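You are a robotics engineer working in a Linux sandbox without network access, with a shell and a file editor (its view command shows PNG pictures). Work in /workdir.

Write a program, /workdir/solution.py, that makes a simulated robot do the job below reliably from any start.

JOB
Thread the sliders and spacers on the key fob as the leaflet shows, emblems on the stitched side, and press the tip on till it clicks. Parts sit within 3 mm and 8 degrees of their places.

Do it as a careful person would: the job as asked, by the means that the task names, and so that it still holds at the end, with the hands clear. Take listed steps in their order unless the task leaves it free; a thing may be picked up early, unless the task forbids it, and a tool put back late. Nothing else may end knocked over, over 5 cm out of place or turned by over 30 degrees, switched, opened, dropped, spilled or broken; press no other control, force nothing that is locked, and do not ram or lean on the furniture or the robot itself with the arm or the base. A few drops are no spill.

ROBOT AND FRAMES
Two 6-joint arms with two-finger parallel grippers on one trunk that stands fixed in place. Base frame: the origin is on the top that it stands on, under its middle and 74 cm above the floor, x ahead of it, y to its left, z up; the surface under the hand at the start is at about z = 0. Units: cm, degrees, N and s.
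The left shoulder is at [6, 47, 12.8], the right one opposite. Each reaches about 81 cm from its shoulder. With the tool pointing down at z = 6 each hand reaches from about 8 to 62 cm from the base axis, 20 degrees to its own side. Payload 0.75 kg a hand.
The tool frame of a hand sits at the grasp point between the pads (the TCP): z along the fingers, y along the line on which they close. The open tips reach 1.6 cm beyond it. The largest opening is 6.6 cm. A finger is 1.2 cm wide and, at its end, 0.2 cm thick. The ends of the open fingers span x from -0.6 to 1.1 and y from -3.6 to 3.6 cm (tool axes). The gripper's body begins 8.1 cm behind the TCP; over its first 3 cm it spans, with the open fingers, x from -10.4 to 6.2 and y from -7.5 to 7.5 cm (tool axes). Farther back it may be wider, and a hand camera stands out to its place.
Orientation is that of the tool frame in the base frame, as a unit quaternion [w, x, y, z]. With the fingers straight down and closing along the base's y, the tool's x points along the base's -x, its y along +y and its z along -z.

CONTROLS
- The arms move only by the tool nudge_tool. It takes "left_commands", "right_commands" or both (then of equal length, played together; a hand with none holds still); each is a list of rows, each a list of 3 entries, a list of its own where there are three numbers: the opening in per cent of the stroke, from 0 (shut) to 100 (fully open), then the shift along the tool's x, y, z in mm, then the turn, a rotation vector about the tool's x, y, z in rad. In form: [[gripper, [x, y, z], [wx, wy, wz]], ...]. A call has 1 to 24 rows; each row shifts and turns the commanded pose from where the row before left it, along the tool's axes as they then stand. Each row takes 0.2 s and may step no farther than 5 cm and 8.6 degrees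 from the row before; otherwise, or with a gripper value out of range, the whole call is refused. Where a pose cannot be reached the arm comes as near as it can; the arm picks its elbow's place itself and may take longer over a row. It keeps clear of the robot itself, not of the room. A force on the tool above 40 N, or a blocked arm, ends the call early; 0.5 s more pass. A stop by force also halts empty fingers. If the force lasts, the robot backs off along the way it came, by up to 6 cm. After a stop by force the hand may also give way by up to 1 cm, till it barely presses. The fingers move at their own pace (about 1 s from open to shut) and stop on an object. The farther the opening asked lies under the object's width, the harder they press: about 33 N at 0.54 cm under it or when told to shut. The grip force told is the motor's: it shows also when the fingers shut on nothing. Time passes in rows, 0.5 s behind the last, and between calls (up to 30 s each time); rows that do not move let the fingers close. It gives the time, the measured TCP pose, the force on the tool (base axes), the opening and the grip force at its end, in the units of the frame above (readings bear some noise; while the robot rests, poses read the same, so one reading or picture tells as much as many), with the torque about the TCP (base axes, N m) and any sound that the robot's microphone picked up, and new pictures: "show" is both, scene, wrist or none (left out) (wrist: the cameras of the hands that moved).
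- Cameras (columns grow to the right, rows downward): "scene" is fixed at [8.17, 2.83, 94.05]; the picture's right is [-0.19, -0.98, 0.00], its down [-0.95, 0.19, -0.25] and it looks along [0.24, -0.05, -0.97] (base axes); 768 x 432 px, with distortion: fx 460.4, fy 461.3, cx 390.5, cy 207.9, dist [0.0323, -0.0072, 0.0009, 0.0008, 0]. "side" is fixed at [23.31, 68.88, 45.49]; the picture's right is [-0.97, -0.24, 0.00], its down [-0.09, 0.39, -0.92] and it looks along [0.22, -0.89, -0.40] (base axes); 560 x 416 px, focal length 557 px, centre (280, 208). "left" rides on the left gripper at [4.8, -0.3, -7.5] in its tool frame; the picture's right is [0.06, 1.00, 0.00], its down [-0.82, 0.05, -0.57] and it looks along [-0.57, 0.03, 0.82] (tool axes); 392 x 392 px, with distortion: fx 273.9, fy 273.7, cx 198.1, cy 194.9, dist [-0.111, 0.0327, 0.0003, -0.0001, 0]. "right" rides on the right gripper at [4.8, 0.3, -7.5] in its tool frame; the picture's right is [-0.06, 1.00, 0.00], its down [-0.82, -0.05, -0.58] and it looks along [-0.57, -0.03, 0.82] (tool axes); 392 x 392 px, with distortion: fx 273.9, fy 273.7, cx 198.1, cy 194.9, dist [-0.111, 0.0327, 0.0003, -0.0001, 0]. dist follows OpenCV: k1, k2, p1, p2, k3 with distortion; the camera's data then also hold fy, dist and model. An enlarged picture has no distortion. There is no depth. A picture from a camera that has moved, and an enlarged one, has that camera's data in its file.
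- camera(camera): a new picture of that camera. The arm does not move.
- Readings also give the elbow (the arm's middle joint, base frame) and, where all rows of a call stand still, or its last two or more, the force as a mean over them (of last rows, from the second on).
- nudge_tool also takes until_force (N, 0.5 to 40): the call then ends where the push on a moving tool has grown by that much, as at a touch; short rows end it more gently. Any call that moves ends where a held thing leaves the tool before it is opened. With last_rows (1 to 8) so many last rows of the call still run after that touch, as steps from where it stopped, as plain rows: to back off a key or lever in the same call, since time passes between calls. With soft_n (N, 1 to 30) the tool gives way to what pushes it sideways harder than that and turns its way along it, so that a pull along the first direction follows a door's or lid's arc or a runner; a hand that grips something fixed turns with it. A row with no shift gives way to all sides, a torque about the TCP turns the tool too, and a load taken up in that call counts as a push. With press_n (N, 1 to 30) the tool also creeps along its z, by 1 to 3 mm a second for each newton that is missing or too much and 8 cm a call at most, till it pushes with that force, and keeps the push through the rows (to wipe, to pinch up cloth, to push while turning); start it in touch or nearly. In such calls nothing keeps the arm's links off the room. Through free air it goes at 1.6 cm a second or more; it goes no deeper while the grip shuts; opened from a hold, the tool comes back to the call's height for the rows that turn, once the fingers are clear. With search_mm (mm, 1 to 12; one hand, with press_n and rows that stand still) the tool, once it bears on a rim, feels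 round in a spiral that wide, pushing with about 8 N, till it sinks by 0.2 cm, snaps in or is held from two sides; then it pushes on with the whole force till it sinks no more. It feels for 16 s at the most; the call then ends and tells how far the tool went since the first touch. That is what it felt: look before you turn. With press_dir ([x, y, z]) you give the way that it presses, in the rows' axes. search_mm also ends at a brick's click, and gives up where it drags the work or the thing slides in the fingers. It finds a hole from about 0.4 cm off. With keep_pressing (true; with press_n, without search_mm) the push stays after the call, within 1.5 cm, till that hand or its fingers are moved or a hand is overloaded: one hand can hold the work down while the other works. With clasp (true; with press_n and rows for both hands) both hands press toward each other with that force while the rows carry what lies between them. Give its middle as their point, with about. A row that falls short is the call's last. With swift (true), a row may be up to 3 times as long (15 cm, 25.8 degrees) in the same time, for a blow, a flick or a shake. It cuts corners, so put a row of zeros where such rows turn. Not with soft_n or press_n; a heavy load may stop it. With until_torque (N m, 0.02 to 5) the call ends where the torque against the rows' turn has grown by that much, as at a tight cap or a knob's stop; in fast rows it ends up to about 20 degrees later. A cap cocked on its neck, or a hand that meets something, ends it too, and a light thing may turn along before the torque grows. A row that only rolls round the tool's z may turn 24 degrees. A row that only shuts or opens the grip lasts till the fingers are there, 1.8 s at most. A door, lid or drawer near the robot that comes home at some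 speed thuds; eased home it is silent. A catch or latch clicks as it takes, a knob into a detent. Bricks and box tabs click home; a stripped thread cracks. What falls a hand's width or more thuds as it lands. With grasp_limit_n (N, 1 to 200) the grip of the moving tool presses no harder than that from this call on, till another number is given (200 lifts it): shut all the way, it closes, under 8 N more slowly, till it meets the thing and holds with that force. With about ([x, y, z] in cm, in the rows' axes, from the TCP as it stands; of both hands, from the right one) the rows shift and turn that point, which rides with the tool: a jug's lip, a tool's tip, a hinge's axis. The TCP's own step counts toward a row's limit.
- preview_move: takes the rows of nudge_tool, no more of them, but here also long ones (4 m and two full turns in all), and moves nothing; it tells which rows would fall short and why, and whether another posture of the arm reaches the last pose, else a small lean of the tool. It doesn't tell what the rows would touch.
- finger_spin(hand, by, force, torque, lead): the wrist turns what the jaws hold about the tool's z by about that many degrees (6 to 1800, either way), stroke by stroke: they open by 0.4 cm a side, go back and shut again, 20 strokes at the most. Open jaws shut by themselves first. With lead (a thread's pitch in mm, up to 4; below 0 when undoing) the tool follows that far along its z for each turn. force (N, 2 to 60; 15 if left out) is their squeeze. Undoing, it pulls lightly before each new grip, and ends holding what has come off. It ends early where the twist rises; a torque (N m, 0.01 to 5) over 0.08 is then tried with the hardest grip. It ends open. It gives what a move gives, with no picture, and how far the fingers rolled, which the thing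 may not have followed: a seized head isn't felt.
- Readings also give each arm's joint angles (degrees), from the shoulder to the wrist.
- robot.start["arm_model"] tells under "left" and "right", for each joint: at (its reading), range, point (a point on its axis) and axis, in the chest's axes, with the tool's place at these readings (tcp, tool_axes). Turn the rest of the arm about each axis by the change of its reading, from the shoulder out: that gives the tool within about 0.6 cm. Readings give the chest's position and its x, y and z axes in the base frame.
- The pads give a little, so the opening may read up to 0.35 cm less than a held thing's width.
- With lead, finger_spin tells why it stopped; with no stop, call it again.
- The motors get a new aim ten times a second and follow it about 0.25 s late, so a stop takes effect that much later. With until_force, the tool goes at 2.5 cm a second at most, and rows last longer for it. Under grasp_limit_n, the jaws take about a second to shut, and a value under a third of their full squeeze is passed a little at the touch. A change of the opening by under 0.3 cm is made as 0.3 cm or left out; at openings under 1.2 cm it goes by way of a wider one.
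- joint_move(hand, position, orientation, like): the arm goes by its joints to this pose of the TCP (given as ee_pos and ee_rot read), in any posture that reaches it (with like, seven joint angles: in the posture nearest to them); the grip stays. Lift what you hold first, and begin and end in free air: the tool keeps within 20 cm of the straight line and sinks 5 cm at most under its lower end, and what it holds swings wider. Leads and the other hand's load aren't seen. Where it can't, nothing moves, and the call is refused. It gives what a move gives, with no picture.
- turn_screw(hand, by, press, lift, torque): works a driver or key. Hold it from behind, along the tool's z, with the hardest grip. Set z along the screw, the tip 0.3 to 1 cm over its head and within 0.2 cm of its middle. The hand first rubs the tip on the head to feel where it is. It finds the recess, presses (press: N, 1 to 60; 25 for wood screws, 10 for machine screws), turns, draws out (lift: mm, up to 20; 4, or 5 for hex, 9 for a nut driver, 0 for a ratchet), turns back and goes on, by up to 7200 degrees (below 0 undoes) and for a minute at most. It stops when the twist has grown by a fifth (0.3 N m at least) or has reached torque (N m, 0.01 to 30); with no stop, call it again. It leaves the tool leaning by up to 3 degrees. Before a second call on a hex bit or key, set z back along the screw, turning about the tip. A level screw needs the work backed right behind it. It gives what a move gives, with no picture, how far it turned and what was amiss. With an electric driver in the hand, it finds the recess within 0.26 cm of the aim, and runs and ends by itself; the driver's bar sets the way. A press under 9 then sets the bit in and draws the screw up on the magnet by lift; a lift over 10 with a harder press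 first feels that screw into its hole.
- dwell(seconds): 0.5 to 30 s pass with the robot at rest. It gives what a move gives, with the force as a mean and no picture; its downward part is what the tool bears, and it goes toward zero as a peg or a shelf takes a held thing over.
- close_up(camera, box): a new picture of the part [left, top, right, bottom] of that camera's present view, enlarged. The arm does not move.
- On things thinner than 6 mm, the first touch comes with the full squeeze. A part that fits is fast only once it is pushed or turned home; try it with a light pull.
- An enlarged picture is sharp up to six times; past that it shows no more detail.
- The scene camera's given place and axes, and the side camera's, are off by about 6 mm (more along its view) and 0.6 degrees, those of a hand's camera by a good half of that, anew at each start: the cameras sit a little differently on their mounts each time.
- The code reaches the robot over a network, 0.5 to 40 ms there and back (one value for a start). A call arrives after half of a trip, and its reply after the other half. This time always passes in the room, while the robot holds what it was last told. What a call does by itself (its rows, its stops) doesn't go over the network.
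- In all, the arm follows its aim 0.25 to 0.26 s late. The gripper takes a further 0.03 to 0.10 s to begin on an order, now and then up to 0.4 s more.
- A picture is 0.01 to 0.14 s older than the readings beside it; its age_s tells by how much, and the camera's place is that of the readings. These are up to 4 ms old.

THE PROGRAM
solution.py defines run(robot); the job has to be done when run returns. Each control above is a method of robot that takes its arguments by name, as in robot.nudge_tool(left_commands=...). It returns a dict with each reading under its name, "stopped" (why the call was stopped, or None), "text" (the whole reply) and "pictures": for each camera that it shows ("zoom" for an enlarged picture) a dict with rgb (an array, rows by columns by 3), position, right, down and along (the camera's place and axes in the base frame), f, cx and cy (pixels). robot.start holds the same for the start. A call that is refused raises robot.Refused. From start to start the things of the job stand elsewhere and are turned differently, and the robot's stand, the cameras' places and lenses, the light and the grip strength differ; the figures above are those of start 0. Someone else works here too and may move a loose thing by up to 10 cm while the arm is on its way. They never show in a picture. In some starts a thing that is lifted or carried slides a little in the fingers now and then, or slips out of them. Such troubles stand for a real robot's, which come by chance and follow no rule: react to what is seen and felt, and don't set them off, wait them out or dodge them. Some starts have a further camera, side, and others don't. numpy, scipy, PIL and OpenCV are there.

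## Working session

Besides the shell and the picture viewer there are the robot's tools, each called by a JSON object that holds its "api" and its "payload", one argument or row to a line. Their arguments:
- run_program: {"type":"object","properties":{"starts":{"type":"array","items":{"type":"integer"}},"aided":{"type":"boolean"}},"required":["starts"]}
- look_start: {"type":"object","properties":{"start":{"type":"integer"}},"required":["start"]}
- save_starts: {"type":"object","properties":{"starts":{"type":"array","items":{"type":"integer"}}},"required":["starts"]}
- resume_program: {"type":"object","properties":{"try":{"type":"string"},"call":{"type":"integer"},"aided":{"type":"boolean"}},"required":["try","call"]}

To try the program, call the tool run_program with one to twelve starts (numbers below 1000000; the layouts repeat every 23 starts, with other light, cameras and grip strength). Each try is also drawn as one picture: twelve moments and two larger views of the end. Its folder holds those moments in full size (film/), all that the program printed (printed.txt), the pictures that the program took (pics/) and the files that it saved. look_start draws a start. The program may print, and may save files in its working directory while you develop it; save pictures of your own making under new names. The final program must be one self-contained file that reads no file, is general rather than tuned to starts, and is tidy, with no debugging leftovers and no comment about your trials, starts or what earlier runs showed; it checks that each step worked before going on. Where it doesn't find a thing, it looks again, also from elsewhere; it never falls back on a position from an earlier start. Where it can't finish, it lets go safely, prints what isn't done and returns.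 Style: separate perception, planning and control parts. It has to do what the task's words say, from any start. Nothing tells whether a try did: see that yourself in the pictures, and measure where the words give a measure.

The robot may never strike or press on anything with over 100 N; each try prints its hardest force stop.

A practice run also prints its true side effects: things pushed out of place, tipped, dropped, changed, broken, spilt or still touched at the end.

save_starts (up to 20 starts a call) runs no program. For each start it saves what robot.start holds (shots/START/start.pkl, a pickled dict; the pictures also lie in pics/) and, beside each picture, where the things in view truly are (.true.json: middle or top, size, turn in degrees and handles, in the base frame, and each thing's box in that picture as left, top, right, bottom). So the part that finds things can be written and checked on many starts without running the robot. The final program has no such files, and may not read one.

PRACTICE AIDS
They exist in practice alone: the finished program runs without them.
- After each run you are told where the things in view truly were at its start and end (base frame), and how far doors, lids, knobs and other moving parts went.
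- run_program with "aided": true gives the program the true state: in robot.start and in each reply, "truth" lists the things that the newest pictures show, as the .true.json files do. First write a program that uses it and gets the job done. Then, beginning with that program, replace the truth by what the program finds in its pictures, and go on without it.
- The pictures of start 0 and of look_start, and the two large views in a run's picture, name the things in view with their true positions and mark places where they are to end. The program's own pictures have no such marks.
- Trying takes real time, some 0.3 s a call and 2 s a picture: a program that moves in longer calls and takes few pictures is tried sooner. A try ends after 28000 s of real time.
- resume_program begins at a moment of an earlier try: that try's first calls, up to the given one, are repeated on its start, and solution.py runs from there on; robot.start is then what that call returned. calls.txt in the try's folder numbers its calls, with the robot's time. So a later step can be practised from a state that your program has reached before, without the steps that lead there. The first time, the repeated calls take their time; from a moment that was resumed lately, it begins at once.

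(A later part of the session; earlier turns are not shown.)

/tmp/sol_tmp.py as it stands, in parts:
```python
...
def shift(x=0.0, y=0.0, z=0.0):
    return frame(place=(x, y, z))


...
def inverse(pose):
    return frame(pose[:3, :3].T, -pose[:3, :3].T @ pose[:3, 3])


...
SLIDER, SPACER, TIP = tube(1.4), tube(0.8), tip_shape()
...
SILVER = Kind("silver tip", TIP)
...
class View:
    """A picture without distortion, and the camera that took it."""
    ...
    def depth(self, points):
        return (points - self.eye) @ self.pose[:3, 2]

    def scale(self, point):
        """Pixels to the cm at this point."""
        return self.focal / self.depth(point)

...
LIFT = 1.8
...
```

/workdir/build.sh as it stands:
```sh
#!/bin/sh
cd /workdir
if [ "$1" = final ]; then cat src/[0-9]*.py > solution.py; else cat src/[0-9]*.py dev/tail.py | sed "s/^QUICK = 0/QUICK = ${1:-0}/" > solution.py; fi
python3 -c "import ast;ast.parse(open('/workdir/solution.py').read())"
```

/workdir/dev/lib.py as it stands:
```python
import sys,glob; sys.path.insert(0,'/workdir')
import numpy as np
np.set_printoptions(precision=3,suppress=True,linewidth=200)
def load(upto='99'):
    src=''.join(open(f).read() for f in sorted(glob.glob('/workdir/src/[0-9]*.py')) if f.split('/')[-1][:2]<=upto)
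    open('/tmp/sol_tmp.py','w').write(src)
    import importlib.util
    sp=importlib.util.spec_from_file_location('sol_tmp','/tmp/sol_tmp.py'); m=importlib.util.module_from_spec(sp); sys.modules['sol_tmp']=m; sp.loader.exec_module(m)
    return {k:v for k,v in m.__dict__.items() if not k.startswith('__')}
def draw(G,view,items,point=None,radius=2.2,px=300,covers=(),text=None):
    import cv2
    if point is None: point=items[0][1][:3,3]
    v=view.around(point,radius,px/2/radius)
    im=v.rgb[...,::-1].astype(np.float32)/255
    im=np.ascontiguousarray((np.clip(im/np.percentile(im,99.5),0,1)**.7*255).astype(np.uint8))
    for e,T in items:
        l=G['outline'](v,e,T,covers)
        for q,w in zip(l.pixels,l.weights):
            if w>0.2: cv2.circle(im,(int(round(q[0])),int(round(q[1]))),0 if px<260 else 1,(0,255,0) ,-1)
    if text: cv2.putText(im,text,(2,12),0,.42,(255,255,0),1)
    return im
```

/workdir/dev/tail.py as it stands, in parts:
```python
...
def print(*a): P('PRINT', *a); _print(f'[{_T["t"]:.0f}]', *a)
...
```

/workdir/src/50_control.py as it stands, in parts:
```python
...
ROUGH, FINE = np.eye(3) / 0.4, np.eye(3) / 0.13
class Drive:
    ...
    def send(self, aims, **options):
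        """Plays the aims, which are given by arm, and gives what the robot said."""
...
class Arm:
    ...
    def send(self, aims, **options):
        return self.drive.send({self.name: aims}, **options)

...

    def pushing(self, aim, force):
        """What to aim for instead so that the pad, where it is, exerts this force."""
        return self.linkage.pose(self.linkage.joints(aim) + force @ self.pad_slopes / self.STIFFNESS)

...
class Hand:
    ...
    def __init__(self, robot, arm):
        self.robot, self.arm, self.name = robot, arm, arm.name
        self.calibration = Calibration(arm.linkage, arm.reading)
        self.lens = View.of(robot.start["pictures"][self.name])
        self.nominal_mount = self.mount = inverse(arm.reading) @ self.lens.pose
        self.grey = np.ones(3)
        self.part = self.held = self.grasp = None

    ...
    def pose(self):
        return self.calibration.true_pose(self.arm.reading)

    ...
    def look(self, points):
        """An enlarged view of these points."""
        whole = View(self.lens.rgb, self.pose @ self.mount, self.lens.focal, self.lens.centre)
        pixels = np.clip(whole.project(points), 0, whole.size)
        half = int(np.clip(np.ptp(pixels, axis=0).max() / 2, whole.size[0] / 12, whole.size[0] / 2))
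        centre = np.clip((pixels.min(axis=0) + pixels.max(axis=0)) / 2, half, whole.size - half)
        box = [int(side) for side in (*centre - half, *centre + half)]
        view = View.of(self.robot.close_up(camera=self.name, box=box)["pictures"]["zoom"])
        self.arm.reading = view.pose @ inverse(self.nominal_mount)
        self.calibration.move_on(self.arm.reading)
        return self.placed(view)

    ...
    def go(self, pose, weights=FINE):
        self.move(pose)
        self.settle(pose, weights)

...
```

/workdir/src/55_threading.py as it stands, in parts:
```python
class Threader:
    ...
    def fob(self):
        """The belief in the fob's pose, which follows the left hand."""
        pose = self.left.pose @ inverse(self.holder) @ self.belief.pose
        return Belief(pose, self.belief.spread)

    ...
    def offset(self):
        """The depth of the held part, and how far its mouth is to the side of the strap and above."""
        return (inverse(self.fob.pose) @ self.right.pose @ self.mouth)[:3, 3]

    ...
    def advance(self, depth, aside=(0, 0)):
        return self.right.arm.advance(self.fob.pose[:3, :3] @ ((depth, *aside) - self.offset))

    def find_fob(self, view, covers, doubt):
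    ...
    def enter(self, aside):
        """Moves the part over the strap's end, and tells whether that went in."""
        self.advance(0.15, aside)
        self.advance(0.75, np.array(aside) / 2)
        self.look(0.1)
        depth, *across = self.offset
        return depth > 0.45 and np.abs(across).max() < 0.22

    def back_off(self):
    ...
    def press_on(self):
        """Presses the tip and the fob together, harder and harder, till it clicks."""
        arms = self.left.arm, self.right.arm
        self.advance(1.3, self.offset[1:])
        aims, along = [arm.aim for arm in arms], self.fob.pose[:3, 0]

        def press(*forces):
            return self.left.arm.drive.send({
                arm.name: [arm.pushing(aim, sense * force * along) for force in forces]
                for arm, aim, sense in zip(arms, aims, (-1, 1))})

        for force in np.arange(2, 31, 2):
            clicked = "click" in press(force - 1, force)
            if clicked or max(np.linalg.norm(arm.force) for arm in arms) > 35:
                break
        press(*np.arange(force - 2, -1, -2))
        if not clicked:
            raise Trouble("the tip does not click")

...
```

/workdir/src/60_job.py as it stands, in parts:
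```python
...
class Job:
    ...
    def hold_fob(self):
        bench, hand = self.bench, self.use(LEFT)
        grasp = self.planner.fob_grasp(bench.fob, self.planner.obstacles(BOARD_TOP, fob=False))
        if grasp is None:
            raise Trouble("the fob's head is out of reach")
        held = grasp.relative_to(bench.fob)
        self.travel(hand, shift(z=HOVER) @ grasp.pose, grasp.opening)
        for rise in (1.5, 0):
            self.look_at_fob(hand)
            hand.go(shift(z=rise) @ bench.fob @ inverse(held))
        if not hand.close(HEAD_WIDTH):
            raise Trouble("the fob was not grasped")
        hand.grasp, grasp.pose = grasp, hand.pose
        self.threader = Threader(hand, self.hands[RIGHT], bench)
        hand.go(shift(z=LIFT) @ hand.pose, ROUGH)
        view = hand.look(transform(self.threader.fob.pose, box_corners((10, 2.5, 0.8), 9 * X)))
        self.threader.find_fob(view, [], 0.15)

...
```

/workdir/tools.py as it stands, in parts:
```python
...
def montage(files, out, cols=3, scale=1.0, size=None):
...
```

```bash
cd /workdir && ls runs | tail -5 && ls runs/016* && cat runs/016*1/events.txt | grep -v "   track" | cut -c1-190 | sed -n 1,140p
```

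```text
015_start10
015_start7
015_start8
016_start1
016_start10
runs/016_start1:
calls.txt
events.txt
film
film.png
log.pkl
pics
printed.txt
solution.py

runs/016_start10:
calls.txt
events.txt
film
film.png
log.pkl
pics
printed.txt
solution.py
[1 L1 c2] fingers 1.0 [ 0.16 -0.3   0.41]
[3 L2 c4] fingers 1.0 [-0.15 -0.22  0.34]
[6 L2 c6] FREE_FOB
[10 L2 c8] SURVEY
[10 L2 c19]   fob [31.94 -4.03  1.98] 89.9 board [34.96  3.35  0.7 ]
[10 L2 c19]    blue slider [ 35.97 -12.06   1.95] up [0. 0. 1.] ev 0.3
[10 L2 c19]    brass spacer [42.02 -7.07  1.95] up [ 0. -0.  1.] ev 0.0
[10 L2 c19]    white slider [48.67 20.21  1.95] up [-0. -0.  1.] ev 0.0
[10 L2 c19]    brass spacer [44.56  2.98  1.95] up [-0. -0.  1.] ev 0.0
[10 L2 c19]    red slider [43.2   7.61  1.95] up [-0. -0.  1.] ev 0.3
[10 L2 c19]    brass spacer [48.51 -8.44  1.95] up [-0. -0.  1.] ev 0.0
[10 L2 c19]    yellow slider [46.02 12.21  1.95] up [0. 0. 1.] ev 0.3
[10 L2 c19]    brass spacer [32.13 20.44  1.95] up [-0. -0.  1.] ev 0.0
[10 L2 c19]    green slider [26.19 28.76  1.95] up [-0. -0.  1.] ev 0.0
[10 L2 c19]    silver tip [ 28.36 -13.69   1.95] up [-0. -0.  1.] ev 0.0
[10 L2 c19] QUICK ['blue slider', 'brass spacer', 'brass spacer', 'silver tip']
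[10 L2 c19] CALIBRATE right
[26 L3 c22] bench from above 0.89 [-0.5  -0.81  0.17] [ 1.1  1.9 -3.4]
[26 L3 c22]    learn r moved hand [-0.46  1.07 -0.33] [-1.  -1.8  3.2] thing [ 0.   -0.01  0.  ] [ 0.   0.  -0.1] err [-0.46  1.07 -0.33] [-1.  -1.8  3.2]
[26 L3 c22] CALIBRATE left
[38 L4 c27] bench from above 0.86 [ 0.96 -0.19 -1.1 ] [ 3.3 -0.7 -0.3]
[38 L4 c27]    learn l moved hand [-0.83  0.96  0.6 ] [-3.2  0.6  0.3] thing [ 0.   -0.01 -0.  ] [ 0.  0. -0.] err [-0.83  0.96  0.6 ] [-3.2  0.6  0.3]
[38 L4 c27] HOLD_FOB
[47 L5 c31]    learn l moved hand [ 0.84  0.61 -0.38] [ 1.4 -0.2  1. ] thing [-0.03 -0.02  0.01] [-0. -0.  0.] err [0.15 1.55 0.23] [-1.5  0.3  1.5]
[49 L5 c32]    settle l 0 tries [-0.09 -0.02  0.05]
[49 L6 c33]    learn l moved hand [-0.01  0.05  0.07] [ 0.2 -0.3  0.6] thing [-0.16 -0.01  0.  ] [-0.   0.  -0.7] err [0.15 1.63 0.27] [-1.2 -0.   2.1]
[50 L6 c34]    settle l 0 tries [-0.01 -0.01  0.11]
[52 L6 c35]    close 2.2 2.18 32.9
[53 L7 c37] APPROACH right lean 22 open 3.7 cost 0.2 blue slider [ 35.97 -12.06   1.95]
[57 L8 c40]    sight blue slider merit 13.8 share 0.86 [ 0.34  0.36 -0.03] [ 1.3 -1.  -1.1] reach 1.4
[57 L8 c40]    emblem 0.59
[57 L8 c40]    learn r moved hand [-0.27 -0.27  0.  ] [-0.5  0.3  0.3] thing [0.02 0.03 0.  ] [ 0.  -0.  -0.7] err [-0.69  0.79 -0.3 ] [-1.7 -1.3  3.4]
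[57 L8 c40] TAKE right lean 22 open 3.7 cost 0.2 blue slider [ 35.99 -12.03   1.95]
[61 L8 c44]    settle r 3 tries [0.11 0.11 0.22]
[64 L8 c48]    settle r 3 tries [-0.04 -0.08 -0.15]
[66 L8 c49]    close 2.3 2.24 32.9
[67 L8 c50] THREAD
[72 L9 c54]   LOOK [-3.25  0.39 -0.61] [ 0.8 -0.  -0.2] F [ 0. -0.  4.] Fl [-1. -2. -5.] fob z 4.74 tilt [0.  0.3] sd [0.02 0.17 0.09]
[75 L9 c56]   ADV -1.9 [0 0] -> [-1.95  0.   -0.13] [-0.1  0.1 -0.2] F [-8.  6.  0.] Fl [-2. -3. -4.] left moved [-0.01 -0.02  0.01]
[76 L9 c57]   ADV -1.45 [0 0] -> [-1.33 -0.03  0.03] [-0.1 -0.  -0.2] F [-8.  6. -1.] Fl [-2. -3. -5.] left moved [-0.    0.    0.02]
[76 L10 c58]   LOOK [-1.34  0.08  0.03] [ 0.1  0.  -0.4] F [-8.  6. -1.] Fl [-2. -3. -5.] fob z 4.82 tilt [0.1 0.2] sd [0.02 0.11 0.07]
[77 L10 c59]   ADV -0.85 [0 0] -> [-0.98 -0.06  0.03] [ 0.1  0.1 -0.2] F [-8.  7. -1.] Fl [-2. -3. -4.] left moved [-0.01 -0.01  0.02]
[78 L10 c60]   ADV -0.3 [0 0] -> [-0.23  0.   -0.08] [ 0.1  0.1 -0.2] F [-9.  6.  0.] Fl [-3. -3. -4.] left moved [-0.    0.    0.01]
[78 L11 c61]   LOOK [-0.24  0.1  -0.05] [ 0.2  0.1 -0.4] F [-9.  6.  0.] Fl [-3. -3. -4.] fob z 4.84 tilt [0.1 0.2] sd [0.02 0.1  0.07]
[80 L11 c62]   ADV 0.15 [0 0] -> [ 0.2  -0.22 -0.03] [ 0.2 -0.  -0.3] F [-8.  6. -1.] Fl [-3. -3. -4.] left moved [ 0.   -0.01  0.03]
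[81 L11 c63]   ADV 0.75 [0. 0.] -> [ 0.57 -0.08  0.01] [ 0.1  0.2 -0.4] F [-9.  7. -1.] Fl [-2. -2. -4.] left moved [-0.    0.    0.01]
[81 L12 c64]   LOOK [0.54 0.02 0.02] [ 0.1  0.1 -0.6] F [-9.  7. -1.] Fl [-2. -2. -4.] fob z 4.87 tilt [0.1 0.2] sd [0.02 0.12 0.07]
[83 L12 c65]   ADV 2.5 [0.02 0.02] -> [ 2.71 -0.07 -0.03] [ 0.3  0.1 -0.4] F [-10.   7.  -1.] Fl [-2. -1. -4.] left moved [-0.01  0.01  0.03]
[86 L12 c67]   CHECK 1.31
[86 L13 c68]    part share 0.96
[86 L13 c68]   CHECKED bare 1.31 gap 0.0 fob z 4.87
[86 L13 c68] APPROACH right lean 28 open 3.7 cost 0.0 brass spacer [48.51 -8.44  1.95]
[90 L14 c71]    sight brass spacer merit 12.5 share 0.98 [0.2  0.07 0.05] [ 1.6 -0.6 -0.6] reach 1.4
[90 L14 c71]    learn r moved hand [-0.16 -0.04 -0.05] [-0.2  0.2  0.2] thing [0.02 0.01 0.  ] [ 0.   0.  -0.6] err [-0.82  0.84 -0.38] [-1.8 -1.3  3.5]
[90 L14 c71] TAKE right lean 28 open 3.7 cost 0.0 brass spacer [48.53 -8.43  1.95]
[93 L14 c74]    settle r 2 tries [ 0.02  0.06 -0.05]
[96 L14 c78]    settle r 3 tries [0.01 0.11 0.08]
[98 L14 c79]    close 2.3 2.24 33.4
[99 L14 c80] THREAD
[103 L15 c84]   LOOK [-3.17  0.06  0.05] [ 0.1 -0.3 -0.3] F [ 1. -1.  4.] Fl [-0. -1. -2.] fob z 5.02 tilt [-0.1 -0.1] sd [0.02 0.14 0.07]
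[105 L15 c86]   ADV -1.9 [0 0] -> [-1.96 -0.18  0.04] [ 0.1  0.2 -0.2] F [-8.  7. -0.] Fl [-2. -1. -3.] left moved [-0.    0.    0.01]
[106 L15 c87]   ADV -1.45 [0 0] -> [-1.46  0.   -0.03] [ 0.3  0.4 -0.1] F [-8.  7. -1.] Fl [-1. -0. -3.] left moved [0. 0. 0.]
[106 L16 c88]   LOOK [-1.44  0.12 -0.01] [ 0.3  0.4 -0.3] F [-8.  7. -1.] Fl [-1. -0. -3.] fob z 5.03 tilt [-0.  -0.1] sd [0.01 0.09 0.05]
[108 L16 c89]   ADV -0.85 [0 0] -> [-0.84 -0.21 -0.05] [ 0.1  0.3 -0.3] F [-7.  5.  1.] Fl [-2.  0. -2.] left moved [-0.    0.    0.01]
[109 L16 c90]   ADV -0.3 [0 0] -> [-0.21  0.05 -0.04] [ 0.3  0.3 -0.3] F [-8.  7. -0.] Fl [-1. -1. -2.] left moved [ 0. -0. -0.]
[109 L17 c91]   LOOK [-0.17  0.14 -0.04] [ 0.2  0.4 -0.5] F [-8.  7. -0.] Fl [-1. -1. -2.] fob z 5.08 tilt [ 0.  -0.2] sd [0.02 0.08 0.05]
[111 L17 c92]   ADV 0.15 [0 0] -> [ 0.21 -0.11 -0.01] [ 0.1  0.3 -0.4] F [-7.  6. -1.] Fl [-1. -0. -1.] left moved [-0.    0.    0.01]
[112 L17 c93]   ADV 0.75 [0. 0.] -> [ 0.6  -0.1  -0.06] [ 0.2  0.4 -0.4] F [-8.  6.  2.] Fl [-1. -1. -1.] left moved [-0.    0.    0.01]
[112 L18 c94]   LOOK [ 0.62  0.02 -0.01] [ 0.2  0.4 -0.5] F [-8.  6.  2.] Fl [-1. -1. -1.] fob z 5.06 tilt [ 0.  -0.2] sd [0.02 0.09 0.06]
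[114 L18 c95]   ADV 1.9000000000000001 [ 0.02 -0.01] -> [ 1.93 -0.07 -0.03] [ 0.   0.5 -0.1] F [-9.  6. -0.] Fl [-1. -1. -3.] left moved [0. 0. 0.]
[117 L18 c97]   CHECK 1.13
[117 L19 c98]    part share 0.92
[117 L19 c98]   CHECKED bare 1.09 gap 0.33 fob z 5.15
[117 L19 c98] APPROACH right lean 28 open 3.7 cost 0.1 brass spacer [44.56  2.98  1.95]
[121 L20 c101]    sight brass spacer merit 12.9 share 0.98 [-0.06  0.18  0.01] [0.2 0.8 0.1] reach 1.4
[121 L20 c101]    learn r moved hand [ 0.04 -0.13 -0.04] [-0.1 -0.1  0. ] thing [-0.01  0.03  0.  ] [-0.   0.  -0.4] err [-0.66  0.74 -0.44] [-1.5 -1.8  3.4]
[121 L20 c101] TAKE right lean 28 open 3.7 cost 0.1 brass spacer [44.55  3.    1.95]
[124 L20 c105]    settle r 3 tries [ 0.03  0.07 -0.17]
[126 L20 c107]    settle r 1 tries [0.02 0.03 0.05]
[127 L20 c108]    close 2.31 2.24 33.1
[129 L20 c109] THREAD
[133 L21 c113]   LOOK [-3.17  0.32  0.08] [-0.3 -0.2 -0. ] F [ 1. -1.  4.] Fl [ 0. -0. -1.] fob z 5.11 tilt [-0.  -0.2] sd [0.02 0.14 0.06]
[136 L21 c115]   ADV -1.9 [0 0] -> [-1.94  0.19 -0.04] [ 0.2  0.3 -0.1] F [-8.  6.  2.] Fl [-1. -1. -1.] left moved [0. 0. 0.]
[137 L21 c116]   ADV -1.45 [0 0] -> [-1.47 -0.15  0.02] [-0.   0.2 -0.1] F [-8.  7.  0.] Fl [ 0. -0. -2.] left moved [0. 0. 0.]
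[137 L22 c117]   LOOK [-1.49 -0.09  0.  ] [-0.   0.1 -0.3] F [-8.  7.  0.] Fl [ 0. -0. -2.] fob z 5.13 tilt [ 0.  -0.2] sd [0.01 0.09 0.05]
[138 L22 c118]   ADV -0.85 [0 0] -> [-0.8   0.02 -0.18] [0.1 0.2 0. ] F [-8.  5. -0.] Fl [-1. -0. -0.] left moved [-0.01 -0.01  0.04]
[140 L22 c119]   ADV -0.3 [0 0] -> [-0.31 -0.08  0.07] [-0.   0.2 -0.2] F [-8.  6. -0.] Fl [-0. -0. -1.] left moved [0. 0. 0.]
[140 L23 c120]   LOOK [-0.3  -0.    0.15] [ 0.   0.1 -0.2] F [-8.  6. -0.] Fl [-0. -0. -1.] fob z 5.16 tilt [ 0.1 -0.2] sd [0.02 0.08 0.05]
[140 L23 c120]   BACK OFF
[142 L24 c122]   LOOK [-3.02  0.3   0.22] [ 0.2  0.  -0.4] F [ 9. -9. -3.] Fl [-1. -0. -2.] fob z 5.17 tilt [ 0.  -0.2] sd [0.02 0.11 0.05]
[144 L24 c124]   ADV -1.9 [0 0] -> [-1.97  0.   -0.06] [-0.1 -0.2  0.2] F [-8.  5.  1.] Fl [-1. -0. -1.] left moved [0. 0. 0.]
[145 L24 c125]   ADV -1.45 [0 0] -> [-1.35  0.1  -0.11] [-0.  -0.1  0.3] F [-8.  6.  1.] Fl [ 0. -0. -1.] left moved [0. 0. 0.]
[145 L25 c126]   LOOK [-1.37  0.19 -0.06] [-0.  -0.1  0.1] F [-8.  6.  1.] Fl [ 0. -0. -1.] fob z 5.16 tilt [ 0.  -0.2] sd [0.01 0.08 0.04]
[147 L25 c127]   ADV -0.85 [0 0] -> [-0.89 -0.17 -0.09] [-0.2 -0.3  0. ] F [-8.  6.  0.] Fl [-0. -1. -2.] left moved [0. 0. 0.]
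[148 L25 c128]   ADV -0.3 [0 0] -> [-0.26 -0.14  0.04] [-0.4 -0.3  0.2] F [-8.  6.  1.] Fl [-1. -1. -2.] left moved [0. 0. 0.]
[148 L26 c129]   LOOK [-0.26 -0.04  0.08] [-0.3 -0.3 -0. ] F [-8.  6.  1.] Fl [-1. -1. -2.] fob z 5.16 tilt [ 0.1 -0.2] sd [0.02 0.08 0.04]
[150 L26 c130]   ADV 0.15 [0 0] -> [ 0.13 -0.17 -0.08] [-0.3 -0.2 -0. ] F [-8.  7. -0.] Fl [-1. -2. -2.] left moved [-0.    0.    0.01]
[151 L26 c131]   ADV 0.75 [0. 0.] -> [ 0.73 -0.07 -0.1 ] [-0.3 -0.2 -0. ] F [-8.  5.  0.] Fl [-0. -1. -1.] left moved [0. 0. 0.]
[151 L27 c132]   LOOK [ 0.73  0.03 -0.04] [-0.3 -0.2 -0.1] F [-8.  5.  0.] Fl [-0. -1. -1.] fob z 5.14 tilt [ 0.1 -0.2] sd [0.02 0.09 0.05]
[153 L27 c133]   ADV 1.9000000000000001 [ 0.03 -0.04] -> [ 1.89 -0.14 -0.04] [-0.3 -0.   0. ] F [-9.  7.  0.] Fl [-0.  0. -0.] left moved [ 0.   -0.01  0.  ]
[156 L27 c135]   CHECK 1.09
[156 L28 c136]    part share 0.96
[156 L28 c136]   CHECKED bare 1.01 gap 0.29 fob z 5.07
[156 L28 c136] APPROACH right lean 28 open 3.7 cost 0.1 silver tip [ 28.36 -13.69   1.95]
[159 L29 c139]    sight silver tip merit 9.2 share 0.75 [ 0.   -0.05  0.1 ] [ 0.9  0.6 -0.8] reach 1.4
[159 L29 c139]    learn r moved hand [-0.02  0.08 -0.13] [-0.2 -0.2  0.1] thing [ 0.   -0.01  0.  ] [ 0.   0.  -0.4] err [-0.8   0.88 -0.47] [-1.5 -1.8  3.7]
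[159 L29 c139] TAKE right lean 28 open 3.7 cost 0.1 silver tip [ 28.36 -13.71   1.95]
[163 L29 c143]    settle r 3 tries [0.09 0.08 0.1 ]
[166 L29 c147]    settle r 3 tries [-0.04 -0.01  0.09]
[168 L29 c148]    close 2.3 2.24 33.1
[169 L29 c149] THREAD
[172 L30 c153]   LOOK [-3.18  0.25 -0.15] [-0.1 -0.6 -0.7] F [ 2. -1.  5.] Fl [ 0. -0. -0.] fob z 5.02 tilt [0.1 0.1] sd [0.02 0.14 0.06]
[175 L30 c155]   ADV -1.9 [0 0] -> [-1.94  0.03  0.08] [ 0.  -0.1  0.1] F [-8.  7. -0.] Fl [ 0.  0. -1.] left moved [0. 0. 0.]
[176 L30 c156]   ADV -1.45 [0 0] -> [-1.42 -0.08  0.01] [-0.  -0.1  0. ] F [-7.  7. -1.] Fl [ 1. -0. -2.] left moved [0. 0. 0.]
[176 L31 c157]   LOOK [-1.41  0.01  0.04] [-0.   0.  -0.2] F [-7.  7. -1.] Fl [ 1. -0. -2.] fob z 5.02 tilt [0.1 0.1] sd [0.01 0.09 0.05]
[178 L31 c158]   ADV -0.85 [0 0] -> [-0.89 -0.17 -0.01] [-0.   0.1  0. ] F [-9.  7. -1.] Fl [ 1. -0. -1.] left moved [0. 0. 0.]
[179 L31 c159]   ADV -0.3 [0 0] -> [-0.26  0.17  0.08] [ 0.1  0.  -0. ] F [-8.  6. -1.] Fl [-0.  0. -1.] left moved [0. 0. 0.]
[179 L32 c160]   LOOK [-0.24  0.29  0.1 ] [ 0.   0.2 -0.2] F [-8.  6. -1.] Fl [-0.  0. -1.] fob z 5.02 tilt [0.2 0.1] sd [0.02 0.08 0.05]
[179 L32 c160]   BACK OFF
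[181 L33 c162]   LOOK [-2.93  0.62  0.24] [0.4 0.1 0.1] F [10. -9. -2.] Fl [ 0. -0. -2.] fob z 5.01 tilt [0.1 0.1] sd [0.02 0.1  0.05]
[184 L33 c164]   ADV -1.9 [0 0] -> [-2.05 -0.06 -0.05] [-0.1 -0.1 -0.3] F [-7.  5.  1.] Fl [-1. -0. -2.] left moved [0. 0. 0.]
[185 L33 c165]   ADV -1.45 [0 0] -> [-1.58 -0.06 -0.  ] [-0.2 -0.2 -0.3] F [-7.  7.  1.] Fl [-0.  0.  0.] left moved [0. 0. 0.]
[185 L34 c166]   LOOK [-1.57  0.02  0.03] [-0.1 -0.2 -0.4] F [-7.  7.  1.] Fl [-0.  0.  0.] fob z 5.02 tilt [0.2 0.1] sd [0.01 0.08 0.04]
[187 L34 c167]   ADV -0.85 [0 0] -> [-0.82 -0.04  0.03] [-0.3 -0.2 -0.4] F [-8.  7. -1.] Fl [-1. -0. -1.] left moved [0. 0. 0.]
[188 L34 c168]   ADV -0.3 [0 0] -> [-0.22 -0.13  0.02] [-0.3 -0.2 -0.4] F [-9.  6. -2.] Fl [ 0. -0. -1.] left moved [0. 0. 0.]
[188 L35 c169]   LOOK [-0.2  -0.05  0.02] [-0.3 -0.1 -0.5] F [-9.  6. -2.] Fl [ 0. -0. -1.] fob z 5.0 tilt [0.2 0.1] sd [0.02 0.08 0.04]
[189 L35 c170]   ADV 0.15 [0 0] -> [ 0.   -0.13 -0.  ] [-0.3 -0.2 -0.7] F [-8.  7. -0.] Fl [ 1.  1. -2.] left moved [ 0.08 -0.09 -0.02]
[191 L35 c171]   ADV 0.75 [0. 0.] -> [ 0.15 -0.13 -0.04] [-0.1  0.2 -1.4] F [-12.   6.   1.] Fl [2. 0. 0.] left moved [ 0.17 -0.21 -0.03]
[191 L36 c172]   LOOK [0.22 0.03 0.04] [-0.   0.6 -1.9] F [-11.   7.   1.] Fl [ 2. -0.  0.] fob z 4.87 tilt [ 0.7 -0.1] sd [0.02 0.09 0.05]
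[191 L36 c172]   BACK OFF
[193 L37 c174]   LOOK [-3.   -0.19  0.25] [-0.1  1.4 -1.7] F [10. -9. -3.] Fl [ 1.  0. -2.] fob z 4.69 tilt [ 1.5 -0. ] sd [0.02 0.11 0.05]
[196 L37 c176]   ADV -1.9 [0.   0.12] -> [-1.84 -0.01  0.24] [-0.4 -0.2  0. ] F [-7.  7.  1.] Fl [-0. -1. -0.] left moved [0. 0. 0.]
[196 L37 c177]   ADV -1.45 [0.   0.12] -> [-1.43  0.13  0.05] [-0.2 -0.1  0.1] F [-8.  6.  2.] Fl [ 0. -0. -1.] left moved [-0.01  0.    0.  ]
[196 L38 c178]   LOOK [-1.49  0.24  0.09] [-0.1  0.1 -0.1] F [-8.  6.  2.] Fl [ 0. -0. -1.] fob z 4.67 tilt [ 1.6 -0.1] sd [0.01 0.08 0.04]
[198 L38 c179]   ADV -0.85 [0.   0.12] -> [-0.8  -0.28  0.19] [-0.4 -0.2 -0.1] F [-8.  7. -0.] Fl [-0. -0. -0.] left moved [0. 0. 0.]
[199 L38 c180]   ADV -0.3 [0.   0.12] -> [-0.29 -0.06  0.08] [-0.2  0.  -0.1] F [-7.  6.  0.] Fl [-1. -0. -1.] left moved [0.   0.   0.01]
[199 L39 c181]   LOOK [-0.26  0.03  0.12] [-0.3  0.1 -0.2] F [-7.  6.  0.] Fl [-1. -0. -1.] fob z 4.67 tilt [ 1.7 -0.1] sd [0.02 0.08 0.04]
[201 L39 c182]   ADV 0.15 [0.   0.12] -> [ 0.04 -0.11  0.1 ] [-0.4  0.2 -0.5] F [-9.  7.  1.] Fl [ 1. -1. -1.] left moved [ 0.04 -0.07 -0.01]
[202 L39 c183]   ADV 0.75 [0.   0.06] -> [ 0.2  -0.11  0.06] [-0.4  0.4 -1.1] F [-12.   8.   1.] Fl [ 3. -1. -1.] left moved [ 0.15 -0.22 -0.  ]
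[202 L40 c184]   LOOK [0.18 0.03 0.07] [-0.4  0.4 -1.3] F [-12.   8.   1.] Fl [ 3. -1. -1.] fob z 4.65 tilt [ 1.8 -0.1] sd [0.02 0.09 0.05]
```

View /workdir/start0/pics/000_scene.png

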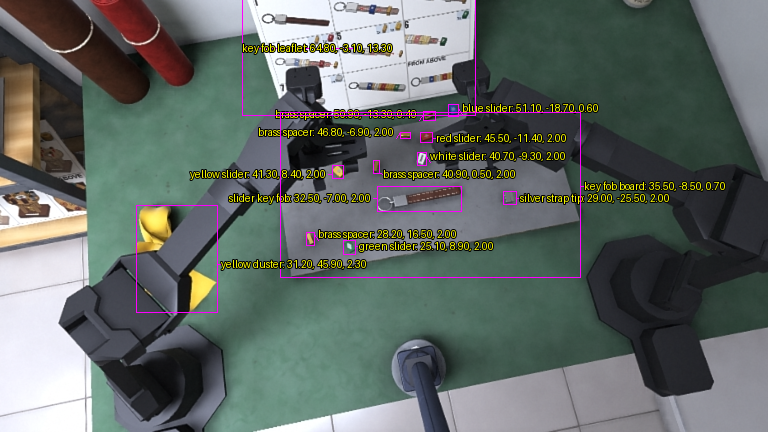

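```bash
cd /workdir && cp -r src dev/src_016 && python3 - <<'E'
import re
def sub(f,a,b,n=1):
    s=open(f).read(); assert s.count(a)>=1,(f,a); open(f,'w').write(s.replace(a,b) if n==0 else s.replace(a,b,n))
f='src/50_control.py'
sub(f,"        self.arm.reading = view.pose @ inverse(self.nominal_mount)\n","")
sub(f,"self.nominal_mount = self.mount =","self.mount =")
sub(f,'''    def pushing(self, aim, force):''','''    def relax(self):
        """Aims at where the arm is, which would else creep on toward its old aim."""
        self.send([self.linkage.pose(self.joints - self.sag)])

    def pushing(self, aim, force):''')
f='src/60_job.py'
sub(f,'''        hand.go(shift(z=LIFT) @ hand.pose, ROUGH)
''','''        hand.go(shift(z=LIFT) @ hand.pose, ROUGH)
        hand.arm.relax()
''')
f='src/55_threading.py'
sub(f,'''        return self.right.arm.advance(self.fob.pose[:3, :3] @ ((depth, *aside) - self.offset))
''','''        """Moves on to a depth. Of a small miss across the strap, half is put down to chance."""
        way = (depth, *aside) - self.offset
        way[1:] -= np.clip(way[1:], -0.1, 0.1) / 2
        self.right.arm.advance(self.fob.pose[:3, :3] @ way)
''')
sub(f,'''        return depth > 0.45 and np.abs(across).max() < 0.22
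''','''        free_way = 0.08 if self.right.part.kind is SILVER else 0.45
        return depth > free_way and np.abs(across).max() < 0.22
''')
sub(f,'''        self.advance(1.3, self.offset[1:])
''','')
E
grep -n "nominal_mount" -r src dev/tail.py; ./build.sh 1
```

```text
(no output)
```

{"api": "run_program", "payload": {
  "starts": [1,10],
  "aided": true
}}

```text
start 1: the program ran to its end; ended at 170 s after 142 calls; force stops 0; side effects: none; picture: runs/017_start1/film.png
truly, at the start (base frame, cm): slider key fob middle [32.7, 3.7, 2.0], turned 90.0 degrees; blue slider middle [36.8, -13.2, 2.0], turned 38.0 degrees; brass spacer middle [49.3, -9.5, 2.0], turned 56.0 degrees; white slider middle [49.3, 19.1, 2.0], turned -88.0 degrees; brass spacer middle [42.8, -8.2, 2.0], turned -105.0 degrees; red slider middle [43.9, 6.5, 2.0], turned -70.0 degrees; brass spacer middle [32.8, 19.3, 2.0], turned 120.0 degrees; yellow slider middle [46.7, 11.1, 2.0], turned 7.0 degrees; brass spacer middle [45.3, 1.9, 2.0], turned -99.0 degrees; green slider middle [26.8, 27.6, 2.0], turned -36.0 degrees; silver strap tip middle [29.2, -14.9, 2.0], turned -90.0 degrees; key fob board middle [35.7, 2.2, 0.7], turned -90.0 degrees; key fob leaflet middle [65.8, -2.3, 13.3], turned -93.0 degrees
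truly, at the end (base frame, cm): slider key fob middle [33.0, 3.6, 2.0], turned 93.0 degrees; blue slider middle [33.5, -3.3, 2.0], turned 93.0 degrees; brass spacer middle [49.3, -9.5, 2.0], turned 56.0 degrees; white slider middle [49.3, 19.1, 2.0], turned -88.0 degrees; brass spacer middle [42.8, -8.2, 2.0], turned -105.0 degrees; red slider middle [43.9, 6.5, 2.0], turned -70.0 degrees; brass spacer middle [32.8, 19.3, 2.0], turned 120.0 degrees; yellow slider middle [46.7, 11.1, 2.0], turned 7.0 degrees; brass spacer middle [45.3, 1.9, 2.0], turned -99.0 degrees; green slider middle [26.8, 27.6, 2.0], turned -36.0 degrees; silver strap tip middle [29.1, -14.9, 2.0], turned -90.0 degrees; yellow duster middle [31.2, 55.9, 2.3], its own corners [[42.1, 58.5, 0.2], [32.7, 56.9, 0.1], [23.5, 46.8, 0.1], [33.2, 58.8, 6.2]], 20% lying open
[144] Looking again, as a move was stopped: stopped in row 2 (right hand): the arm was blocked; the commanded pose is now the measured one.
[170] threaded 1 sim 169.5 cpu 25 real 316 looks 25 calls 142

start 10: the program ran to its end; ended at 78 s after 59 calls; force stops 0; side effects: none; picture: runs/017_start10/film.png
truly, at the start (base frame, cm): slider key fob middle [31.0, -0.3, 2.0], turned 87.0 degrees; blue slider middle [43.2, 8.6, 2.0], turned 175.0 degrees; brass spacer middle [41.6, -11.2, 2.0], turned 69.0 degrees; white slider middle [36.0, 1.1, 2.0], turned -26.0 degrees; brass spacer middle [43.7, -17.8, 2.0], turned -57.0 degrees; red slider middle [39.7, -14.5, 2.0], turned -104.0 degrees; brass spacer middle [34.1, 13.3, 2.0], turned -73.0 degrees; yellow slider middle [40.2, 1.9, 2.0], turned 109.0 degrees; brass spacer middle [45.0, -4.2, 2.0], turned 115.0 degrees; green slider middle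 [26.5, 21.5, 2.0], turned -39.0 degrees; silver strap tip middle [26.4, -18.6, 2.0], turned -93.0 degrees; key fob board middle [33.9, -2.0, 0.7], turned -93.0 degrees; key fob leaflet middle [66.1, -2.6, 13.3], turned -93.0 degrees; yellow duster middle [31.2, 50.9, 2.3], its own corners [[42.1, 53.5, 0.2], [32.7, 51.8, 0.1], [23.5, 41.8, 0.1], [33.3, 53.8, 6.2]], 20% lying open
truly, at the end (base frame, cm): slider key fob middle [31.1, -0.3, 2.0], turned 87.0 degrees; blue slider middle [43.2, 8.6, 2.0], turned 175.0 degrees; brass spacer middle [41.1, -3.4, 2.0], turned 70.0 degrees; white slider middle [36.0, 1.1, 2.0], turned -26.0 degrees; brass spacer middle [43.7, -17.8, 2.0], turned -57.0 degrees; red slider middle [39.7, -14.5, 2.0], turned -104.0 degrees; brass spacer middle [34.1, 13.3, 2.0], turned -73.0 degrees; yellow slider middle [40.2, 1.9, 2.0], turned 109.0 degrees; brass spacer middle [45.0, -4.2, 2.0], turned 115.0 degrees; green slider middle [26.5, 21.5, 2.0], turned -39.0 degrees; silver strap tip middle [26.4, -18.6, 2.0], turned -93.0 degrees; yellow duster middle [31.2, 50.9, 2.3], its own corners [[42.1, 53.5, 0.2], [32.7, 51.8, 0.1], [23.5, 41.8, 0.1], [33.3, 53.8, 6.2]], 20% lying open
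[62] Looking again, as the brass spacer is not where it was.
[78] threaded 0 sim 77.9 cpu 16 real 122 looks 8 calls 59
```

```bash
cd /workdir && cat runs/017_start1/events.txt | grep -v "   track" | cut -c1-210 | sed -n '24,140p'
```

```text
[48 L5 c31]    learn l moved hand [ 0.93  0.37 -0.07] [ 1.6 -0.3  0.6] thing [ 0.   -0.01  0.02] [-0.1 -0.   0.2] err [0.   1.43 0.44] [-1.5  0.4  1. ]
[50 L5 c32]    settle l 0 tries [-0.02  0.02  0.02]
[50 L6 c33]    learn l moved hand [ 0.04 -0.08 -0.04] [0.1 0.1 0.1] thing [-0.04  0.03  0.01] [-0.  -0.  -0.1] err [0.06 1.41 0.35] [-1.3  0.5  1.2]
[52 L6 c34]    settle l 0 tries [ 0.02 -0.    0.12]
[53 L6 c35]    close 2.2 2.18 32.6
[55 L7 c38] APPROACH right lean 22 open 3.7 cost 0.2 blue slider [ 35.97 -12.06   1.95]
[59 L8 c41]    sight blue slider merit 14.3 share 0.88 [ 0.42  0.2  -0.06] [ 1.3 -0.8 -1.1] reach 1.4
[59 L8 c41]    emblem 0.59
[59 L8 c41]    learn r moved hand [-0.35 -0.14  0.03] [-0.4  0.3  0.5] thing [0.03 0.01 0.  ] [ 0.  -0.  -0.8] err [-0.71  0.78 -0.27] [-1.7 -1.   3.5]
[59 L8 c41] TAKE right lean 22 open 3.7 cost 0.2 blue slider [ 35.99 -12.04   1.95]
[61 L8 c42]    settle r 0 tries [-0.01  0.06  0.04]
[62 L8 c44]    settle r 1 tries [-0.09  0.06  0.01]
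[64 L8 c45]    close 2.3 2.24 33.2
[65 L8 c46] THREAD
[70 L9 c50]   LOOK [-2.9   0.88 -0.1 ] [ 0.6 -0.4 -1.2] F [ 1. -1.  4.] Fl [-2. -1. -1.] fob z 4.17 tilt [0.2 0.3] sd [0.03 0.18 0.1 ]
[73 L9 c52]   ADV -1.9 [0 0] -> [-2.04 -0.18  0.07] [-0.2  0.1  0.3] F [-8.  7. -1.] Fl [-1. -2. -1.] left moved [-0.    0.    0.01]
[74 L9 c53]   ADV -1.45 [0 0] -> [-1.54 -0.25  0.03] [-0.2  0.1  0.1] F [-8.  7. -1.] Fl [-2. -1. -1.] left moved [0. 0. 0.]
[74 L10 c54]   LOOK [-1.59 -0.25  0.03] [-0.1  0.2 -0.1] F [-8.  7. -1.] Fl [-2. -1. -1.] fob z 4.19 tilt [0.3 0.2] sd [0.02 0.12 0.08]
[76 L10 c55]   ADV -0.85 [0 0] -> [-0.91 -0.05 -0.04] [ 0.   0.2 -0.2] F [-8.  7. -1.] Fl [-1. -2. -0.] left moved [ 0. -0. -0.]
[77 L10 c56]   ADV -0.3 [0 0] -> [-0.29  0.01  0.09] [-0.1  0.1 -0.2] F [-9.  7.  0.] Fl [-2. -1. -2.] left moved [0. 0. 0.]
[77 L11 c57]   LOOK [-0.26 -0.06  0.12] [-0.   0.2 -0.2] F [-9.  7.  0.] Fl [-2. -1. -2.] fob z 4.18 tilt [0.3 0.2] sd [0.02 0.1  0.07]
[78 L11 c58]   ADV 0.15 [0 0] -> [ 0.25 -0.02 -0.12] [-0.   0.4 -0.2] F [-8.  8.  0.] Fl [-1. -1. -1.] left moved [-0.    0.    0.01]
[79 L11 c59]   ADV 0.75 [0. 0.] -> [ 0.66  0.01 -0.07] [-0.   0.2 -0.3] F [-9.  8.  0.] Fl [-0. -1. -1.] left moved [ 0.03 -0.05 -0.  ]
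[79 L12 c60]   LOOK [ 0.65  0.01 -0.04] [ 0.   0.2 -0.2] F [-9.  8.  0.] Fl [-0. -1. -1.] fob z 4.18 tilt [0.3 0.1] sd [0.02 0.12 0.07]
[82 L12 c61]   ADV 2.5 [ 0.01 -0.04] -> [ 2.57 -0.   -0.03] [ 0.1  0.3 -0.1] F [-9.  8. -0.] Fl [-0. -2.  0.] left moved [-0.   -0.01  0.01]
[84 L12 c63]   CHECK 1.17
[84 L13 c64]    part share 0.96
[84 L13 c64]   CHECKED bare 1.17 gap 0.0 fob z 4.08
[84 L13 c64] APPROACH right lean 28 open 3.7 cost 0.1 silver tip [ 28.36 -13.69   1.95]
[88 L14 c67]    sight silver tip merit 9.4 share 0.75 [ 0.21 -0.07  0.13] [ 0.8  0.9 -0.9] reach 1.4
[88 L14 c67]    learn r moved hand [-0.2   0.09 -0.15] [-0.2 -0.1  0.4] thing [ 0.02 -0.01  0.  ] [ 0.   0.  -0.5] err [-0.89  0.89 -0.45] [-1.4 -1.4  3.8]
[88 L14 c67] TAKE right lean 28 open 3.7 cost 0.1 silver tip [ 28.38 -13.7    1.95]
[92 L14 c71]    settle r 3 tries [ 0.08 -0.12 -0.3 ]
[95 L14 c75]    settle r 3 tries [ 0.04 -0.02 -0.11]
[97 L14 c76]    close 2.3 2.24 33.3
[98 L14 c77] THREAD
[102 L15 c81]   LOOK [-2.83 -0.01  0.03] [ 0.3 -0.9 -0.4] F [0. 0. 4.] Fl [ 0. -1. -1.] fob z 4.0 tilt [0.2 0.1] sd [0.02 0.15 0.07]
[104 L15 c83]   ADV -1.9 [0 0] -> [-1.85 -0.02 -0.09] [-0.1 -0.2  0. ] F [-8.  8.  1.] Fl [-1.  0. -0.] left moved [0. 0. 0.]
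[105 L15 c84]   ADV -1.45 [0 0] -> [-1.56 -0.04 -0.03] [-0.2 -0.3  0. ] F [-7.  8.  1.] Fl [-0. -1.  0.] left moved [ 0.    0.01 -0.  ]
[105 L16 c85]   LOOK [-1.52 -0.02 -0.01] [-0.1 -0.2  0.1] F [-7.  8.  1.] Fl [-0. -1.  0.] fob z 3.99 tilt [0.3 0.1] sd [0.01 0.1  0.05]
[107 L16 c86]   ADV -0.85 [0 0] -> [-0.85  0.12 -0.06] [ 0.  -0.   0.2] F [-8.  7.  0.] Fl [-0.  0. -0.] left moved [-0.01  0.    0.  ]
[108 L16 c87]   ADV -0.3 [0 0] -> [-0.33 -0.07  0.02] [-0.1 -0.   0.1] F [-7.  8. -1.] Fl [-0. -0.  0.] left moved [0. 0. 0.]
[108 L17 c88]   LOOK [-0.32 -0.09  0.01] [-0.1 -0.   0. ] F [-7.  8. -1.] Fl [-0. -0.  0.] fob z 4.0 tilt [0.3 0.1] sd [0.02 0.09 0.05]
[109 L17 c89]   ADV 0.15 [0 0] -> [-0.17 -0.02 -0.07] [-0.1  0.1 -0.2] F [-10.   8.   1.] Fl [ 1. -1. -1.] left moved [ 0.11 -0.16 -0.01]
[111 L17 c90]   ADV 0.75 [0. 0.] -> [-0.16 -0.01 -0.07] [-0.2  0.6 -0.8] F [-12.   8.  -1.] Fl [ 7.  2. -1.] left moved [ 0.43 -0.43 -0.06]
[111 L18 c91]   LOOK [-0.15 -0.04 -0.09] [-0.1  0.7 -0.8] F [-12.   8.  -1.] Fl [ 7.  2. -1.] fob z 3.88 tilt [0.7 0. ] sd [0.02 0.09 0.05]
[111 L18 c91]   BACK OFF
[113 L19 c93]   LOOK [-2.53 -0.86 -0.37] [-0.1  0.3  0.4] F [ 8. -9. -3.] Fl [ 3.  4. -0.] fob z 3.93 tilt [0.5 0.2] sd [0.02 0.13 0.06]
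[116 L19 c95]   ADV -1.9 [0 0] -> [-2.09  0.29  0.09] [ 0.2  0.1 -0.6] F [-4.  4. -3.] Fl [ 2.  2. -0.] left moved [-0.01 -0.01  0.01]
[117 L19 c96]   ADV -1.45 [0 0] -> [-1.43 -0.07  0.65] [-0.5 -0.4 -0.6] F [-8.  7. -0.] Fl [ 1.  2. -1.] left moved [-0.01 -0.01  0.01]
[117 L20 c97]   LOOK [-1.39 -0.06  0.67] [-0.5 -0.4 -0.6] F [-8.  7. -0.] Fl [ 1.  2. -1.] fob z 3.95 tilt [0.5 0.2] sd [0.02 0.1  0.05]
[118 L20 c98]   ADV -0.85 [0 0] -> [-0.89  0.15  0.06] [-0.4 -0.2 -0.3] F [-7.  7.  1.] Fl [ 2.  2. -0.] left moved [-0.01  0.    0.01]
[120 L20 c99]   ADV -0.3 [0 0] -> [-0.2  -0.19  0.02] [-0.5 -0.4 -0.6] F [-8.  7. -0.] Fl [ 1.  2. -1.] left moved [-0.01  0.    0.01]
[120 L21 c100]   LOOK [-0.19 -0.18  0.01] [-0.5 -0.4 -0.7] F [-8.  7. -0.] Fl [ 1.  2. -1.] fob z 3.98 tilt [0.5 0.2] sd [0.02 0.09 0.05]
[120 L21 c100]   BACK OFF
[122 L22 c102]   LOOK [-3.26 -0.06 -0.09] [-0.7 -0.3 -0.3] F [ 8. -8. -2.] Fl [ 1.  1. -0.] fob z 4.0 tilt [0.3 0.1] sd [0.02 0.12 0.05]
[124 L22 c104]   ADV -1.9 [0.   0.12] -> [-1.82 -0.02  0.09] [-0.3 -0.4  0. ] F [-7.  7.  0.] Fl [0. 1. 0.] left moved [-0.01  0.    0.  ]
[125 L22 c105]   ADV -1.45 [0.   0.12] -> [-1.47 -0.06  0.06] [-0.3 -0.2  0. ] F [-8.  7. -0.] Fl [ 1. -0. -0.] left moved [-0.   -0.01  0.  ]
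[125 L23 c106]   LOOK [-1.47 -0.06  0.05] [-0.3 -0.1  0.1] F [-8.  7. -0.] Fl [ 1. -0. -0.] fob z 4.02 tilt [0.3 0.1] sd [0.01 0.09 0.05]
[127 L23 c107]   ADV -0.85 [0.   0.12] -> [-0.88  0.05  0.13] [-0.3 -0.1  0.1] F [-7.  7.  0.] Fl [0. 1. 0.] left moved [-0.01  0.    0.01]
[128 L23 c108]   ADV -0.3 [0.   0.12] -> [-0.28 -0.    0.13] [-0.3 -0.1 -0. ] F [-8.  7. -0.] Fl [ 1.  1. -1.] left moved [0. 0. 0.]
[128 L24 c109]   LOOK [-0.24 -0.02  0.14] [-0.3 -0.1 -0. ] F [-8.  7. -0.] Fl [ 1.  1. -1.] fob z 4.02 tilt [0.4 0.1] sd [0.02 0.09 0.05]
[130 L24 c110]   ADV 0.15 [0.   0.12] -> [-0.03 -0.1   0.1 ] [-0.4 -0.1 -0.2] F [-10.   8.   2.] Fl [ 2. -0. -2.] left moved [ 0.08 -0.12  0.02]
[131 L24 c111]   ADV 0.75 [0.   0.06] -> [ 0.14 -0.06 -0.  ] [-0.4  0.3 -1.1] F [-10.   7.   2.] Fl [ 4. -0. -1.] left moved [ 0.19 -0.3  -0.01]
[131 L25 c112]   LOOK [0.22 0.02 0.06] [-0.4  0.5 -1.5] F [-10.   8.   2.] Fl [ 4. -0. -1.] fob z 3.95 tilt [0.8 0.2] sd [0.02 0.1  0.05]
[132 L25 c113]   PRESS [0.44 0.01 0.06] [-0.7  1.  -1.8] F [-10.   4.   2.] Fl [ 5. -1. -0.] left pad [  7.38 -32.88   4.15] aim off [-0.72  0.75  0.19] [1.18 0.81 0.34]
[133 L25 c114]   PRESS [0.51 0.04 0.09] [-1.   1.1 -1.5] F [-14.   5.   1.] Fl [ 9.  0. -2.] left pad [  7.34 -32.81   4.21] aim off [-1.05  1.1   0.34] [1.66 1.21 0.51]
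[134 L25 c115]   PRESS [0.56 0.04 0.06] [-0.5  1.3 -1.3] F [-17.   5.   2.] Fl [10. -3.  1.] left pad [  7.33 -32.87   3.93] aim off [-1.36  1.52  0.44] [2.16 1.7  0.64]
[135 L25 c116] TEXT heard: snap
[135 L25 c116]   PRESS [1.04 0.02 0.09] [-0.8  1.1 -0.6] F [-18.   3.   2.] Fl [10. -2. -2.] left pad [  7.4  -32.63   3.93] aim off [-1.56  1.75  0.57] [2.35 1.95 0.77]
[136 L25 c117]   PRESS [1.06 0.01 0.12] [-0.8  1.3 -0.2] F [-22.   6.   3.] Fl [11. -5. -0.] left pad [  7.52 -32.62   3.78] aim off [-1.9   2.13  0.73] [2.81 2.39 0.92]
[137 L25 c118]   PRESS [1.04 0.03 0.14] [-1.   1.2 -0.5] F [-20.  -1.   2.] Fl [20. -1.  1.] left pad [  7.44 -32.73   3.81] aim off [-2.28  2.63  0.85] [3.29 2.97 1.03]
[138 L25 c119]   PRESS [1.06 0.01 0.19] [-1.4  1.1 -0.4] F [-22.   0.   3.] Fl [21. -2. -3.] left pad [  7.4  -32.73   3.85] aim off [-2.62  3.09  0.98] [3.77 3.53 1.14]
[139 L25 c120]   PRESS [ 1.07 -0.02  0.16] [-1.9  1.1  0. ] F [-26.  -0.   3.] Fl [24. -1. -1.] left pad [  7.42 -32.73   3.85] aim off [-2.95  3.52  1.1 ] [4.25 4.09 1.31]
[140 L25 c121]   PRESS [ 1.09 -0.04  0.19] [-1.7  1.2 -0.3] F [-32.   2.   3.] Fl [28. -0. -2.] left pad [  7.49 -32.7    3.85] aim off [-3.26  3.94  1.24] [4.72 4.61 1.44]
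[141 L25 c122] STOPPED stopped in row 2 (right hand): the arm was blocked; the commanded pose is now the measured one
[141 L25 c122]   BACK OFF
[144 L25 c123] TEXT heard: pop
[144 L25 c123] PRINT Looking again, as a move was stopped: stopped in row 2 (right hand): the arm was blocked; the commanded pose is now the measured one.
[148 L25 c127]    settle r 0 tries [-0.02 -0.04 -0.  ]
[157 L25 c132] FREE_FOB
[160 L25 c136]    settle l 3 tries [-0.12  0.09 -0.3 ]
[170 L25 c142] PRINT threaded 1 sim 169.5 cpu 25 real 316 looks 25 calls 142
```

```bash
cd /workdir && cat > dev/z1.py <<'E'
import sys; sys.path.insert(0,'/workdir/dev')
from lib import *; from show import log; from tools import montage
G=load(); globals().update(G)
L=log(sys.argv[1])['looks']; ims=[]
for i in map(int,sys.argv[2].split(',')):
    l=L[i-1]; v=View(*l['view']); v.pose=l['mount']
    held=l['fits'][0][0]
    ims.append(draw(G,v,[],held[:3,3]+held[:3,0]*.4,2.0,430)); ims.append(draw(G,v,[(TIP.fine,held)],held[:3,3]+held[:3,0]*.4,2.0,430))
    print(i,l['fits'][0][2],held[:3,3],l['view'][0].shape, v.scale(held[:3,3]))
montage(ims[::2]+ims[1::2],'/workdir/v/a.png',3)
E
python3 dev/z1.py 017_start1 16,18,25
```

```text
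16 0.8259004723374883 [0.391 0.001 1.269] (392, 392, 3) 60.835440114081784
18 0.8480239039898869 [0.395 0.001 1.266] (392, 392, 3) 60.11667971032895
25 0.8623209711554666 [ 0.392 -0.     1.267] (392, 392, 3) 61.61416395557698
```

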